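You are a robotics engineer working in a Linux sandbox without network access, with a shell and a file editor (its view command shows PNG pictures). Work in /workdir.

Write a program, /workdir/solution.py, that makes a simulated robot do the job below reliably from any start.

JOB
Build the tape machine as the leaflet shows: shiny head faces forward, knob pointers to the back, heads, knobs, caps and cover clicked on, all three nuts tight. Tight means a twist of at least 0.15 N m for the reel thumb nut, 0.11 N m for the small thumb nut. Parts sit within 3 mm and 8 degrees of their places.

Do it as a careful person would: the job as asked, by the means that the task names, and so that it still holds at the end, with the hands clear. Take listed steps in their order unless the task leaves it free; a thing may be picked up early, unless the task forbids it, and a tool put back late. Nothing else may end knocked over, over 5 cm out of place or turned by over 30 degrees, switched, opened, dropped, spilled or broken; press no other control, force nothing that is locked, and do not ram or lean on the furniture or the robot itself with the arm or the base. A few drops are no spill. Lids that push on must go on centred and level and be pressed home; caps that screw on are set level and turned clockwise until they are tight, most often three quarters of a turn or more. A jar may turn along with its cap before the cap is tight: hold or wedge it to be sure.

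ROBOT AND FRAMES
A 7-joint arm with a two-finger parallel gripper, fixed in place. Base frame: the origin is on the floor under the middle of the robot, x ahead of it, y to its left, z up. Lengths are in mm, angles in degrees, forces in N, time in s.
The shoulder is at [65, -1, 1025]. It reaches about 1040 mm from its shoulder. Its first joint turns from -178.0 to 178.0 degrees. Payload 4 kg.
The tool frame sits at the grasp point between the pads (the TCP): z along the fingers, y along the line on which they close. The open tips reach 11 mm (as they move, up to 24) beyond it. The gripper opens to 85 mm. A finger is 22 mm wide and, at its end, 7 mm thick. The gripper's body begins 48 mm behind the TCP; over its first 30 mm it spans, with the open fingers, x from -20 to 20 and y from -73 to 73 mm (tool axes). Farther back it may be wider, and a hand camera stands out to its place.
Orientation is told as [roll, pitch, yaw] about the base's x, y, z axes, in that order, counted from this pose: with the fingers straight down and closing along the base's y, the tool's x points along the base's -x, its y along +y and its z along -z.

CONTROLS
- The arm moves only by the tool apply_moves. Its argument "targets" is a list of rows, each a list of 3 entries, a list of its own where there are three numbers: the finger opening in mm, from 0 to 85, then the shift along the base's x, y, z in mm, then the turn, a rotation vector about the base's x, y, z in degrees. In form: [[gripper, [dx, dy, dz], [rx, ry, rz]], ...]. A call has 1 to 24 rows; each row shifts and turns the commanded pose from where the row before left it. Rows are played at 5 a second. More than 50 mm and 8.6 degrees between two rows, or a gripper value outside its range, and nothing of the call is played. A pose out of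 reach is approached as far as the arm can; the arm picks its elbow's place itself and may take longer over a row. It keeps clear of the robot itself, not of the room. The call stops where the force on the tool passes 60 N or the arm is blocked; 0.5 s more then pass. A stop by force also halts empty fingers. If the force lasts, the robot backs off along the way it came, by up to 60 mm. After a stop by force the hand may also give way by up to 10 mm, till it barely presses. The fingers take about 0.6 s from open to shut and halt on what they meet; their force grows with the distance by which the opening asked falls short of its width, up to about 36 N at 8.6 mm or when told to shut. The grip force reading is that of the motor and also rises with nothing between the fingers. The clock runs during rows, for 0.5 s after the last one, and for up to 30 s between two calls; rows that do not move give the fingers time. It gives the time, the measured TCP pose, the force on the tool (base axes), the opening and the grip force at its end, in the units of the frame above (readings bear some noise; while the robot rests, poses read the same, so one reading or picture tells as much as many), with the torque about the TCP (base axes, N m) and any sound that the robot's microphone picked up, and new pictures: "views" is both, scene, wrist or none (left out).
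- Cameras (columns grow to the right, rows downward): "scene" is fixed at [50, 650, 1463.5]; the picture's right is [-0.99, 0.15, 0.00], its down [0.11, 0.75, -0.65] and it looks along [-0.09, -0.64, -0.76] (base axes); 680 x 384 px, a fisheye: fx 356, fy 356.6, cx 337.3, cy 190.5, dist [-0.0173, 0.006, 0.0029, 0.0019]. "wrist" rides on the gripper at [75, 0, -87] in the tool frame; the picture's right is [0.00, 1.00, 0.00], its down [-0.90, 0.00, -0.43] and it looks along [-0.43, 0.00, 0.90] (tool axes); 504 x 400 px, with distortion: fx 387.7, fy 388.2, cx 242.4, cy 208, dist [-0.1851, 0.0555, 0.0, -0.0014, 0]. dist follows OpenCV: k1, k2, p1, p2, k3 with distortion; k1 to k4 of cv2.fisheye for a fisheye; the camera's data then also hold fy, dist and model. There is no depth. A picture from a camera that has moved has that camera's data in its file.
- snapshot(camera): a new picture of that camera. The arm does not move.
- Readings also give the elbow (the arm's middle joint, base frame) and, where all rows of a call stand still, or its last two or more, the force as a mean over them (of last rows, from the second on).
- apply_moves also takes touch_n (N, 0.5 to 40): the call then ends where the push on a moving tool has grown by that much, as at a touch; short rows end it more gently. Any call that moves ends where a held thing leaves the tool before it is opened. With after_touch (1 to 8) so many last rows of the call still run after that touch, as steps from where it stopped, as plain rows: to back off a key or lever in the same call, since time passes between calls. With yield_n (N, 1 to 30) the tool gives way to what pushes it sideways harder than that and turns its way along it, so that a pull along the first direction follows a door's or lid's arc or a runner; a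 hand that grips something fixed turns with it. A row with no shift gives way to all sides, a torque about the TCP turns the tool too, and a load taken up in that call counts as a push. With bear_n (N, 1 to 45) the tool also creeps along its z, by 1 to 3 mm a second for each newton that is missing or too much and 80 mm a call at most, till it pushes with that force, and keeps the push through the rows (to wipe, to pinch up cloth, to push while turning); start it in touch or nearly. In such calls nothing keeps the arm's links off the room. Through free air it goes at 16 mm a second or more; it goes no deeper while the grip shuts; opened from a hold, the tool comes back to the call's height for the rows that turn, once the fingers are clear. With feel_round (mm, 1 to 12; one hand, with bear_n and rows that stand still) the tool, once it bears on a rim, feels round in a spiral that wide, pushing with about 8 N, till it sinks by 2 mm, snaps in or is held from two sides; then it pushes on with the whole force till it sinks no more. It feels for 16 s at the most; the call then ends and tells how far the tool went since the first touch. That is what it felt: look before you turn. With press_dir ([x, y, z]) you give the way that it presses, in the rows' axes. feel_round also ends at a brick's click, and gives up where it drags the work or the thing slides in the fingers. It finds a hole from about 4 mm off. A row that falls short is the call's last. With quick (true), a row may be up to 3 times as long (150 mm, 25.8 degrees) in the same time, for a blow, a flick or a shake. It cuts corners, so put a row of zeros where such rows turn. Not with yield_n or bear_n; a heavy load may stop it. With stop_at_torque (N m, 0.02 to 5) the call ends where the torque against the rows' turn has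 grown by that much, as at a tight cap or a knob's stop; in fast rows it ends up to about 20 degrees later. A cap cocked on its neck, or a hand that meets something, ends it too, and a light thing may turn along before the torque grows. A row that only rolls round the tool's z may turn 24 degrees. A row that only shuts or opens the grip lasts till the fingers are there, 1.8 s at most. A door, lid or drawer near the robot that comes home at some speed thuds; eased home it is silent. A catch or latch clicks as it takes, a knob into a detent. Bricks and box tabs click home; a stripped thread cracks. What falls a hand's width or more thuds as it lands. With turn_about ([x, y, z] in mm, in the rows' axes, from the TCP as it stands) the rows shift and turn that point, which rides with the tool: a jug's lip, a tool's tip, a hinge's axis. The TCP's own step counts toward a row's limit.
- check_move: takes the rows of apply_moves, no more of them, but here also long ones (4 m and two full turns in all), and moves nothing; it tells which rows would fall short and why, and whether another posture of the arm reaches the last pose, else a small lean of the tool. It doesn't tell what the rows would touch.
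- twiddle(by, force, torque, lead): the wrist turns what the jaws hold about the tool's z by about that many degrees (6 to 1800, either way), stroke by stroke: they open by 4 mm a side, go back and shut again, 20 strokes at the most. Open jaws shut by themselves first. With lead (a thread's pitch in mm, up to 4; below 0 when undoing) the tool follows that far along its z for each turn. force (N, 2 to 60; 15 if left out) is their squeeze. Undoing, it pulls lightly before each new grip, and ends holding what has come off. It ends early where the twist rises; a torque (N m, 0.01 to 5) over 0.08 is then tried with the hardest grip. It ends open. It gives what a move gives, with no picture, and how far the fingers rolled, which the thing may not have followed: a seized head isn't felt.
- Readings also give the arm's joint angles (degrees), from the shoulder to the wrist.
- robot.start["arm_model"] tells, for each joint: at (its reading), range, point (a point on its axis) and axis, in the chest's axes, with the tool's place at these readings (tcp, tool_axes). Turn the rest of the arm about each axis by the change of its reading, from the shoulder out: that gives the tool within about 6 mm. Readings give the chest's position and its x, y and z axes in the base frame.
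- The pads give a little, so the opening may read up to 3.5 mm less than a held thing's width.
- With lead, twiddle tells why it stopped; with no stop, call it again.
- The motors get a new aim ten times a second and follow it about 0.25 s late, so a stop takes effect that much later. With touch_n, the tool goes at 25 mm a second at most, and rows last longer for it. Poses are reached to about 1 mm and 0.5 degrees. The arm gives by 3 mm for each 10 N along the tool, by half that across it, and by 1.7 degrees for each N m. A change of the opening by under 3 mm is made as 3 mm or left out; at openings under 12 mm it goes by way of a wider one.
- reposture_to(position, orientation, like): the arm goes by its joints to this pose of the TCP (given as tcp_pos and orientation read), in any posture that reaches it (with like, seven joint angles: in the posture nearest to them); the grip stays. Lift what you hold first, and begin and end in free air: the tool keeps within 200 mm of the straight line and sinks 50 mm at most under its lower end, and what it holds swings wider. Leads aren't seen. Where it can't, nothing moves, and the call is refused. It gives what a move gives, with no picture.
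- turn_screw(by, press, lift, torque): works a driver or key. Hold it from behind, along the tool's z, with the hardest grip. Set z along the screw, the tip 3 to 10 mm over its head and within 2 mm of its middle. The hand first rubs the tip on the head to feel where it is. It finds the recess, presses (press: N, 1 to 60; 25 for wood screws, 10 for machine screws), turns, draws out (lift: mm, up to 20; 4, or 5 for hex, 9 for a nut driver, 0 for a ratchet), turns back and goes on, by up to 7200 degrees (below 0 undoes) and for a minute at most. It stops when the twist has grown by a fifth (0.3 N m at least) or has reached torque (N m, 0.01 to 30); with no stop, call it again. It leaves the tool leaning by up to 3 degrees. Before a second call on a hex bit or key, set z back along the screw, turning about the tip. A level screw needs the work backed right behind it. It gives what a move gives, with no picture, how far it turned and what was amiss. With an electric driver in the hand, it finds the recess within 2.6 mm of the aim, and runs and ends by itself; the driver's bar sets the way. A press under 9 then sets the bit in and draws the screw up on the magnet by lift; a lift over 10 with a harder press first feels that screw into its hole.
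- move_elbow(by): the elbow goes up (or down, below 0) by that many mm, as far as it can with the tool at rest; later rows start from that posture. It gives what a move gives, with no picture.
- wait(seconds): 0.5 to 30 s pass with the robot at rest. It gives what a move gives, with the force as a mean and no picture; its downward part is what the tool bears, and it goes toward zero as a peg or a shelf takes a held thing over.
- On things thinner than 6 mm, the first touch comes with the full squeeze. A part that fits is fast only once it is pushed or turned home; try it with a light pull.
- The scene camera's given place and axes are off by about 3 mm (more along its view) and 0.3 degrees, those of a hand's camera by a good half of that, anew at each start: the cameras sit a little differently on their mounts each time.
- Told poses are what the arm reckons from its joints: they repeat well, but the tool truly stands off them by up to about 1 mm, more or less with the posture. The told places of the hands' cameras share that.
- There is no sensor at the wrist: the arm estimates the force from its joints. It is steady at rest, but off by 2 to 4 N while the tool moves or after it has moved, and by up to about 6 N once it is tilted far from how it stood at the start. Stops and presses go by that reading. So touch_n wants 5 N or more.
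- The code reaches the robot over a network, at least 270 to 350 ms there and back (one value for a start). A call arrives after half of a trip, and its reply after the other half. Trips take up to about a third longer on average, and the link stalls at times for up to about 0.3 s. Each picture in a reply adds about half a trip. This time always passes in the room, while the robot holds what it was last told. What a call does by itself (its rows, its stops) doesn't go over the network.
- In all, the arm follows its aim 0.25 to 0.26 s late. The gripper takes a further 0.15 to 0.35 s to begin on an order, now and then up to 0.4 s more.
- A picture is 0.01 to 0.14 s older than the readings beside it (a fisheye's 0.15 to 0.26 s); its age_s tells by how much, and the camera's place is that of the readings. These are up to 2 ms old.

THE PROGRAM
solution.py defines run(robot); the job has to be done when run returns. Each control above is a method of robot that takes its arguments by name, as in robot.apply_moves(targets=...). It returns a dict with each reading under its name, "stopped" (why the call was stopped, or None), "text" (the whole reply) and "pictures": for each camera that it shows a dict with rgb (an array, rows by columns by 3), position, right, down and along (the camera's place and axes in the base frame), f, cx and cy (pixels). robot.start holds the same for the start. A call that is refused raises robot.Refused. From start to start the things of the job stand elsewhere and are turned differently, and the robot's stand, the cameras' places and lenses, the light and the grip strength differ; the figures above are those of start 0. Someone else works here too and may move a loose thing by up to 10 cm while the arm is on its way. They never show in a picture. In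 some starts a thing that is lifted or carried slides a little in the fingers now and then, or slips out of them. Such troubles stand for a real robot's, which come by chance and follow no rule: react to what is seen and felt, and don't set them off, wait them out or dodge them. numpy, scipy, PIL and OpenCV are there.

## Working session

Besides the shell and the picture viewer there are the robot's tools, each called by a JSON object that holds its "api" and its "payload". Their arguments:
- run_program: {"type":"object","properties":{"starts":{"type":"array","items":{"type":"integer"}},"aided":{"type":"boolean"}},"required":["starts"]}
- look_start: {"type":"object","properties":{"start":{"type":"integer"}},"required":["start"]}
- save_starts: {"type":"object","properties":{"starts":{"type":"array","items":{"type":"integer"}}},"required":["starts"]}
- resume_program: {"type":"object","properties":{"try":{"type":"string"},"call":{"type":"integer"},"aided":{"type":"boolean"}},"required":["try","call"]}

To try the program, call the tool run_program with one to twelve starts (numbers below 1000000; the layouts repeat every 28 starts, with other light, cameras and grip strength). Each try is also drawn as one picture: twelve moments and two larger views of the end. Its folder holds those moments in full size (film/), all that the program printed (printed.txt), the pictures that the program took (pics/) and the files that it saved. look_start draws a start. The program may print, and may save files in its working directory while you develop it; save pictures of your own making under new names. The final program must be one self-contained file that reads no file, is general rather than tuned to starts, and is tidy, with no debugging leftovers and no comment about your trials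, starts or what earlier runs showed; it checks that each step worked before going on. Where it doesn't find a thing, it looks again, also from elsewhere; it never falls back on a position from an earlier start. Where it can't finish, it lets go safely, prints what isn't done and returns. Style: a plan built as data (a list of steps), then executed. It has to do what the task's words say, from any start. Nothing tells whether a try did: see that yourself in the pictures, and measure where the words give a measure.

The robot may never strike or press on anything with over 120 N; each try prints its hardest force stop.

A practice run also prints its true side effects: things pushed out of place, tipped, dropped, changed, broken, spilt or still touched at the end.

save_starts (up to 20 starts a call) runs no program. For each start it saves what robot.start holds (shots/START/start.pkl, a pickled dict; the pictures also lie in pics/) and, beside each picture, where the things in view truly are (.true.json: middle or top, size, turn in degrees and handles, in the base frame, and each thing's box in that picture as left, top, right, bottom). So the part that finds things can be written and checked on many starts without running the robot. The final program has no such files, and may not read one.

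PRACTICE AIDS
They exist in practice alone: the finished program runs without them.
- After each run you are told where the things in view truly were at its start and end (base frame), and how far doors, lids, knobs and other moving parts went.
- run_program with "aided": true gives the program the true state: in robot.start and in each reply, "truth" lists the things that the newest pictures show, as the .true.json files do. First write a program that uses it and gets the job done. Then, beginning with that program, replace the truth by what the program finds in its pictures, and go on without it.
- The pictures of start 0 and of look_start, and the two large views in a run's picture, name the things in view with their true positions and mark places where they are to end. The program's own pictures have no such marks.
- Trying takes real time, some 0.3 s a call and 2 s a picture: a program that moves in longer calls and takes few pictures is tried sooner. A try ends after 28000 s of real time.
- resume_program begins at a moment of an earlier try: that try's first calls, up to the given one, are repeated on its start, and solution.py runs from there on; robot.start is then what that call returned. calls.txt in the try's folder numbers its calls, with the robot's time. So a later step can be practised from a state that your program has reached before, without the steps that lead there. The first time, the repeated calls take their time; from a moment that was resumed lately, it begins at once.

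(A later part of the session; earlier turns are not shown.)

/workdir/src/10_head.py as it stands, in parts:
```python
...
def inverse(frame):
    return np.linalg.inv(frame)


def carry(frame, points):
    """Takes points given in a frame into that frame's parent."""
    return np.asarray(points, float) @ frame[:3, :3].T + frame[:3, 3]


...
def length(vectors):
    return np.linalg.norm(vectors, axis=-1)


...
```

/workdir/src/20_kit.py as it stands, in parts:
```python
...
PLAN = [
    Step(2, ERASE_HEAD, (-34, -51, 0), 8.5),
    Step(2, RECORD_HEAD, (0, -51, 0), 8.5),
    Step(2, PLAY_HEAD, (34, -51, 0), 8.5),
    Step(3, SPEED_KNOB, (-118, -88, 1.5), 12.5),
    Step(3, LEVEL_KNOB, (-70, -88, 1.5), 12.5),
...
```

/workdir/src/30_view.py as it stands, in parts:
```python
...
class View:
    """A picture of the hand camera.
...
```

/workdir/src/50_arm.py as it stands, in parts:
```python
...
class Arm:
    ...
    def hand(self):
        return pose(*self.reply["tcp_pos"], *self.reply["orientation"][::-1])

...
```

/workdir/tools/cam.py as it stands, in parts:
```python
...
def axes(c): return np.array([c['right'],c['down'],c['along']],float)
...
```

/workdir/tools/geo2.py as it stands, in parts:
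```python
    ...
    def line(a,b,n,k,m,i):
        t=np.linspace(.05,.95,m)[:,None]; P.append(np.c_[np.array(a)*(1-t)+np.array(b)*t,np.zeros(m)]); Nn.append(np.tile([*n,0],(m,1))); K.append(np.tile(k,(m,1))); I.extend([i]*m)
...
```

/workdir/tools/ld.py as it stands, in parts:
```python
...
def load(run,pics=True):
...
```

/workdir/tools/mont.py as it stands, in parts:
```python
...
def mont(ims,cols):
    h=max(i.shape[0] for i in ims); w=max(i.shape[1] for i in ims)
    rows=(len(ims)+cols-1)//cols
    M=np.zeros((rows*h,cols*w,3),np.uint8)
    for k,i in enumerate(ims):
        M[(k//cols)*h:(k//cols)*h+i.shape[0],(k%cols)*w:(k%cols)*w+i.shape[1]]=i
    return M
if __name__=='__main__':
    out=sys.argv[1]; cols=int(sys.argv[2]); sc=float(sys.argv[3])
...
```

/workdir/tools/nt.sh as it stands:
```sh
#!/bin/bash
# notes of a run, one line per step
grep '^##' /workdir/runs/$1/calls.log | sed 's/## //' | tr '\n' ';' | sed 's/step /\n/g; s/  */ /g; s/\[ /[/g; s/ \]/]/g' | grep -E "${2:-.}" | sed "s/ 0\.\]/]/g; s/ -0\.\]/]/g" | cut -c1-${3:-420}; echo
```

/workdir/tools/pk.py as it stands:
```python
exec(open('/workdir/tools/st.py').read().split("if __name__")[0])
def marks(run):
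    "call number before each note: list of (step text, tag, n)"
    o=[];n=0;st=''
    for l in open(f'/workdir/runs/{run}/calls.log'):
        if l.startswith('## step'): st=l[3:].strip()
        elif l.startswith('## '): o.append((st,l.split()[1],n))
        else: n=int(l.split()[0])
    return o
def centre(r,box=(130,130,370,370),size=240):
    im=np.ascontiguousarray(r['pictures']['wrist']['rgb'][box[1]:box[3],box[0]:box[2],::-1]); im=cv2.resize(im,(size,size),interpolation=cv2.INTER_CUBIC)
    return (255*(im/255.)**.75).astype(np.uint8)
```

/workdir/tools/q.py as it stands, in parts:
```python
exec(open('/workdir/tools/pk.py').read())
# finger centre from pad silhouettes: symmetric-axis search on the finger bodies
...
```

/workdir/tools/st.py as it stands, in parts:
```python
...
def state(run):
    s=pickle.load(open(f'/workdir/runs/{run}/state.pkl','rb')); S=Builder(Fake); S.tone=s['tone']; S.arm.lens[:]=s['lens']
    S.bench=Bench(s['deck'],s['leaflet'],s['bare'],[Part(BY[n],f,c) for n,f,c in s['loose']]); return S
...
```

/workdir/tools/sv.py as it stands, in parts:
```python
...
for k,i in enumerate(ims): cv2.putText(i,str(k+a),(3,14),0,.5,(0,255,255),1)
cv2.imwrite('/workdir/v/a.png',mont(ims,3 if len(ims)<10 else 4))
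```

{"api": "run_program", "payload": {"starts": [2813,504022], "aided": true}}

```text
start 2813: the program ran to its end; ended at 1584 s after 459 calls; force stops 0; side effects: none; picture: runs/019_start2813/film.png
truly, at the start (base frame, mm): tape machine chassis middle [533.0, -64.0, 792.0], turned -7.0 degrees; reel platter middle [485.0, 438.0, 745.0], turned -13.0 degrees; full reel middle [622.0, 302.0, 752.0], turned -50.0 degrees; guide roller middle [424.0, 165.0, 749.0], turned -110.0 degrees; reel platter middle [604.0, -269.0, 745.0], turned 25.0 degrees; empty reel middle [412.0, -293.0, 752.0], turned 87.0 degrees; guide roller middle [572.0, -481.0, 749.0], turned -146.0 degrees; rubber pinch roller middle [381.0, -395.0, 749.0], turned -177.0 degrees; speed knob middle [340.0, 118.0, 749.0], turned 57.0 degrees; reel thumb nut middle [293.0, -313.0, 747.0], turned 106.0 degrees; roller cap middle [426.0, -381.0, 746.0], turned -6.0 degrees; level knob middle [532.0, -250.0, 749.0], turned 48.0 degrees; erase head middle [492.0, 187.0, 750.0], turned -152.0 degrees; record head middle [424.0, -444.0, 750.0], turned 100.0 degrees; playback head middle [275.0, 84.0, 750.0], turned 163.0 degrees; small thumb nut middle [277.0, -391.0, 746.0], turned 62.0 degrees
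truly, at the end (base frame, mm): tape machine chassis middle [533.0, -64.0, 792.0], turned -7.0 degrees; full reel middle [464.0, -10.0, 822.0], turned -57.0 degrees; guide roller middle [646.0, -113.0, 809.0], turned -79.0 degrees; reel platter middle [613.0, -29.0, 805.0], turned 19.0 degrees; empty reel middle [613.0, -28.0, 822.0], turned 80.0 degrees; guide roller middle [412.0, -85.0, 809.0], turned -112.0 degrees; rubber pinch roller middle [617.0, -156.0, 809.0], turned 116.0 degrees; reel thumb nut middle [613.0, -28.0, 841.0], turned -29.0 degrees; roller cap middle [412.0, -85.0, 825.0], turned 40.0 degrees; speed knob middle [405.0, -137.0, 809.0], turned -8.0 degrees; reel thumb nut middle [464.0, -10.0, 841.0], turned 116.0 degrees; roller cap middle [646.0, -113.0, 825.0], turned -25.0 degrees; level knob middle [453.0, -143.0, 809.0], turned -7.0 degrees; playback head middle [560.0, -121.0, 808.0], turned -7.0 degrees; small thumb nut middle [616.0, -156.0, 825.0], turned 81.0 degrees; head cover middle [527.0, -116.0, 828.0], turned 173.0 degrees
step 2, erase head call 39 the erase head has shifted in the fingers
step 2, playback head call 113 the playback head has shifted in the fingers
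step 6, head cover call 309 the part slipped out of the fingers
step 9, right reel thumb nut call 430 the reel thumb nut has shifted in the fingers
The tape machine is built.
cpu 98 calls 459

start 504022: the program ran to its end; ended at 6301 s after 1579 calls; force stops 0; side effects: td reel2 on the floor; picture: runs/019_start504022/film.png
truly, at the start (base frame, mm): tape machine chassis middle [397.0, 372.0, 792.0], turned -45.0 degrees; reel platter middle [562.0, 537.0, 745.0], turned 6.0 degrees; full reel middle [110.0, 706.0, 752.0], turned -180.0 degrees; guide roller middle [235.0, 328.0, 749.0], turned -61.0 degrees; reel platter middle [606.0, 145.0, 745.0], turned 57.0 degrees; empty reel middle [778.0, 141.0, 752.0], turned -52.0 degrees; guide roller middle [605.0, 20.0, 749.0], turned 159.0 degrees; rubber pinch roller middle [516.0, 192.0, 749.0], turned -35.0 degrees; reel thumb nut middle [425.0, 676.0, 747.0], turned -3.0 degrees; roller cap middle [270.0, 566.0, 746.0], turned -165.0 degrees; speed knob middle [352.0, 671.0, 749.0], turned -161.0 degrees; reel thumb nut middle [595.0, 457.0, 747.0], turned -54.0 degrees; roller cap middle [330.0, 219.0, 746.0], turned -116.0 degrees; level knob middle [651.0, 50.0, 749.0], turned -15.0 degrees; erase head middle [64.0, 590.0, 750.0], turned -106.0 degrees; record head middle [402.0, 168.0, 750.0], turned -147.0 degrees
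truly, at the end (base frame, mm): tape machine chassis middle [397.0, 372.0, 792.0], turned -45.0 degrees; full reel middle [375.0, 456.0, 822.0], turned 119.0 degrees; guide roller middle [456.0, 263.0, 809.0], turned 54.0 degrees; reel platter middle [481.0, 350.0, 805.0], turned 13.0 degrees; guide roller middle [289.0, 431.0, 809.0], turned 113.0 degrees; rubber pinch roller middle [406.0, 248.0, 809.0], turned 39.0 degrees; reel thumb nut middle [425.0, 676.0, 747.0], turned -3.0 degrees; roller cap middle [289.0, 430.0, 825.0], turned 141.0 degrees; speed knob middle [251.0, 393.0, 809.0], turned -44.0 degrees; reel thumb nut middle [595.0, 457.0, 747.0], turned -54.0 degrees; roller cap middle [456.0, 264.0, 825.0], turned -83.0 degrees; level knob middle [285.0, 359.0, 809.0], turned -45.0 degrees; small thumb nut middle [406.0, 248.0, 825.0], turned -159.0 degrees; head cover middle [360.0, 335.0, 828.0], turned -45.0 degrees; tape machine leaflet middle [675.0, 686.0, 873.0], turned -36.0 degrees
step 2, erase head call 29 DROPPED
step 2, erase head call 124 the part slipped out of the fingers
step 3, level knob call 264 the level knob has shifted in the fingers
step 5, small thumb nut call 363 DROPPED
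step 5, right roller cap call 529 DROPPED
step 7, left reel platter call 625 DROPPED
step 7, right reel platter call 687 DROPPED
step 8, full reel call 740 the full reel has shifted in the fingers
step 8, empty reel call 784 DROPPED
step 8, empty reel call 856 the empty reel does not come to stand
step 8, empty reel call 928 the empty reel does not come to stand
step 8, empty reel call 1000 the empty reel does not come to stand
step 8, empty reel call 1058 the fingers did not close on the empty reel
step 8, empty reel call 1177 the fingers did not close on the empty reel
step 8, empty reel call 1303 the fingers did not close on the empty reel
step 8, empty reel call 1345 the fingers did not close on the empty reel
step 8, empty reel call 1546 the fingers did not close on the empty reel
step 8, empty reel call 1577 the arm did not get where it was going
Stopped: the arm did not get where it was going.
Not done: step 8, empty reel; step 9, left reel thumb nut; step 9, right reel thumb nut
cpu 1854 calls 1579
```

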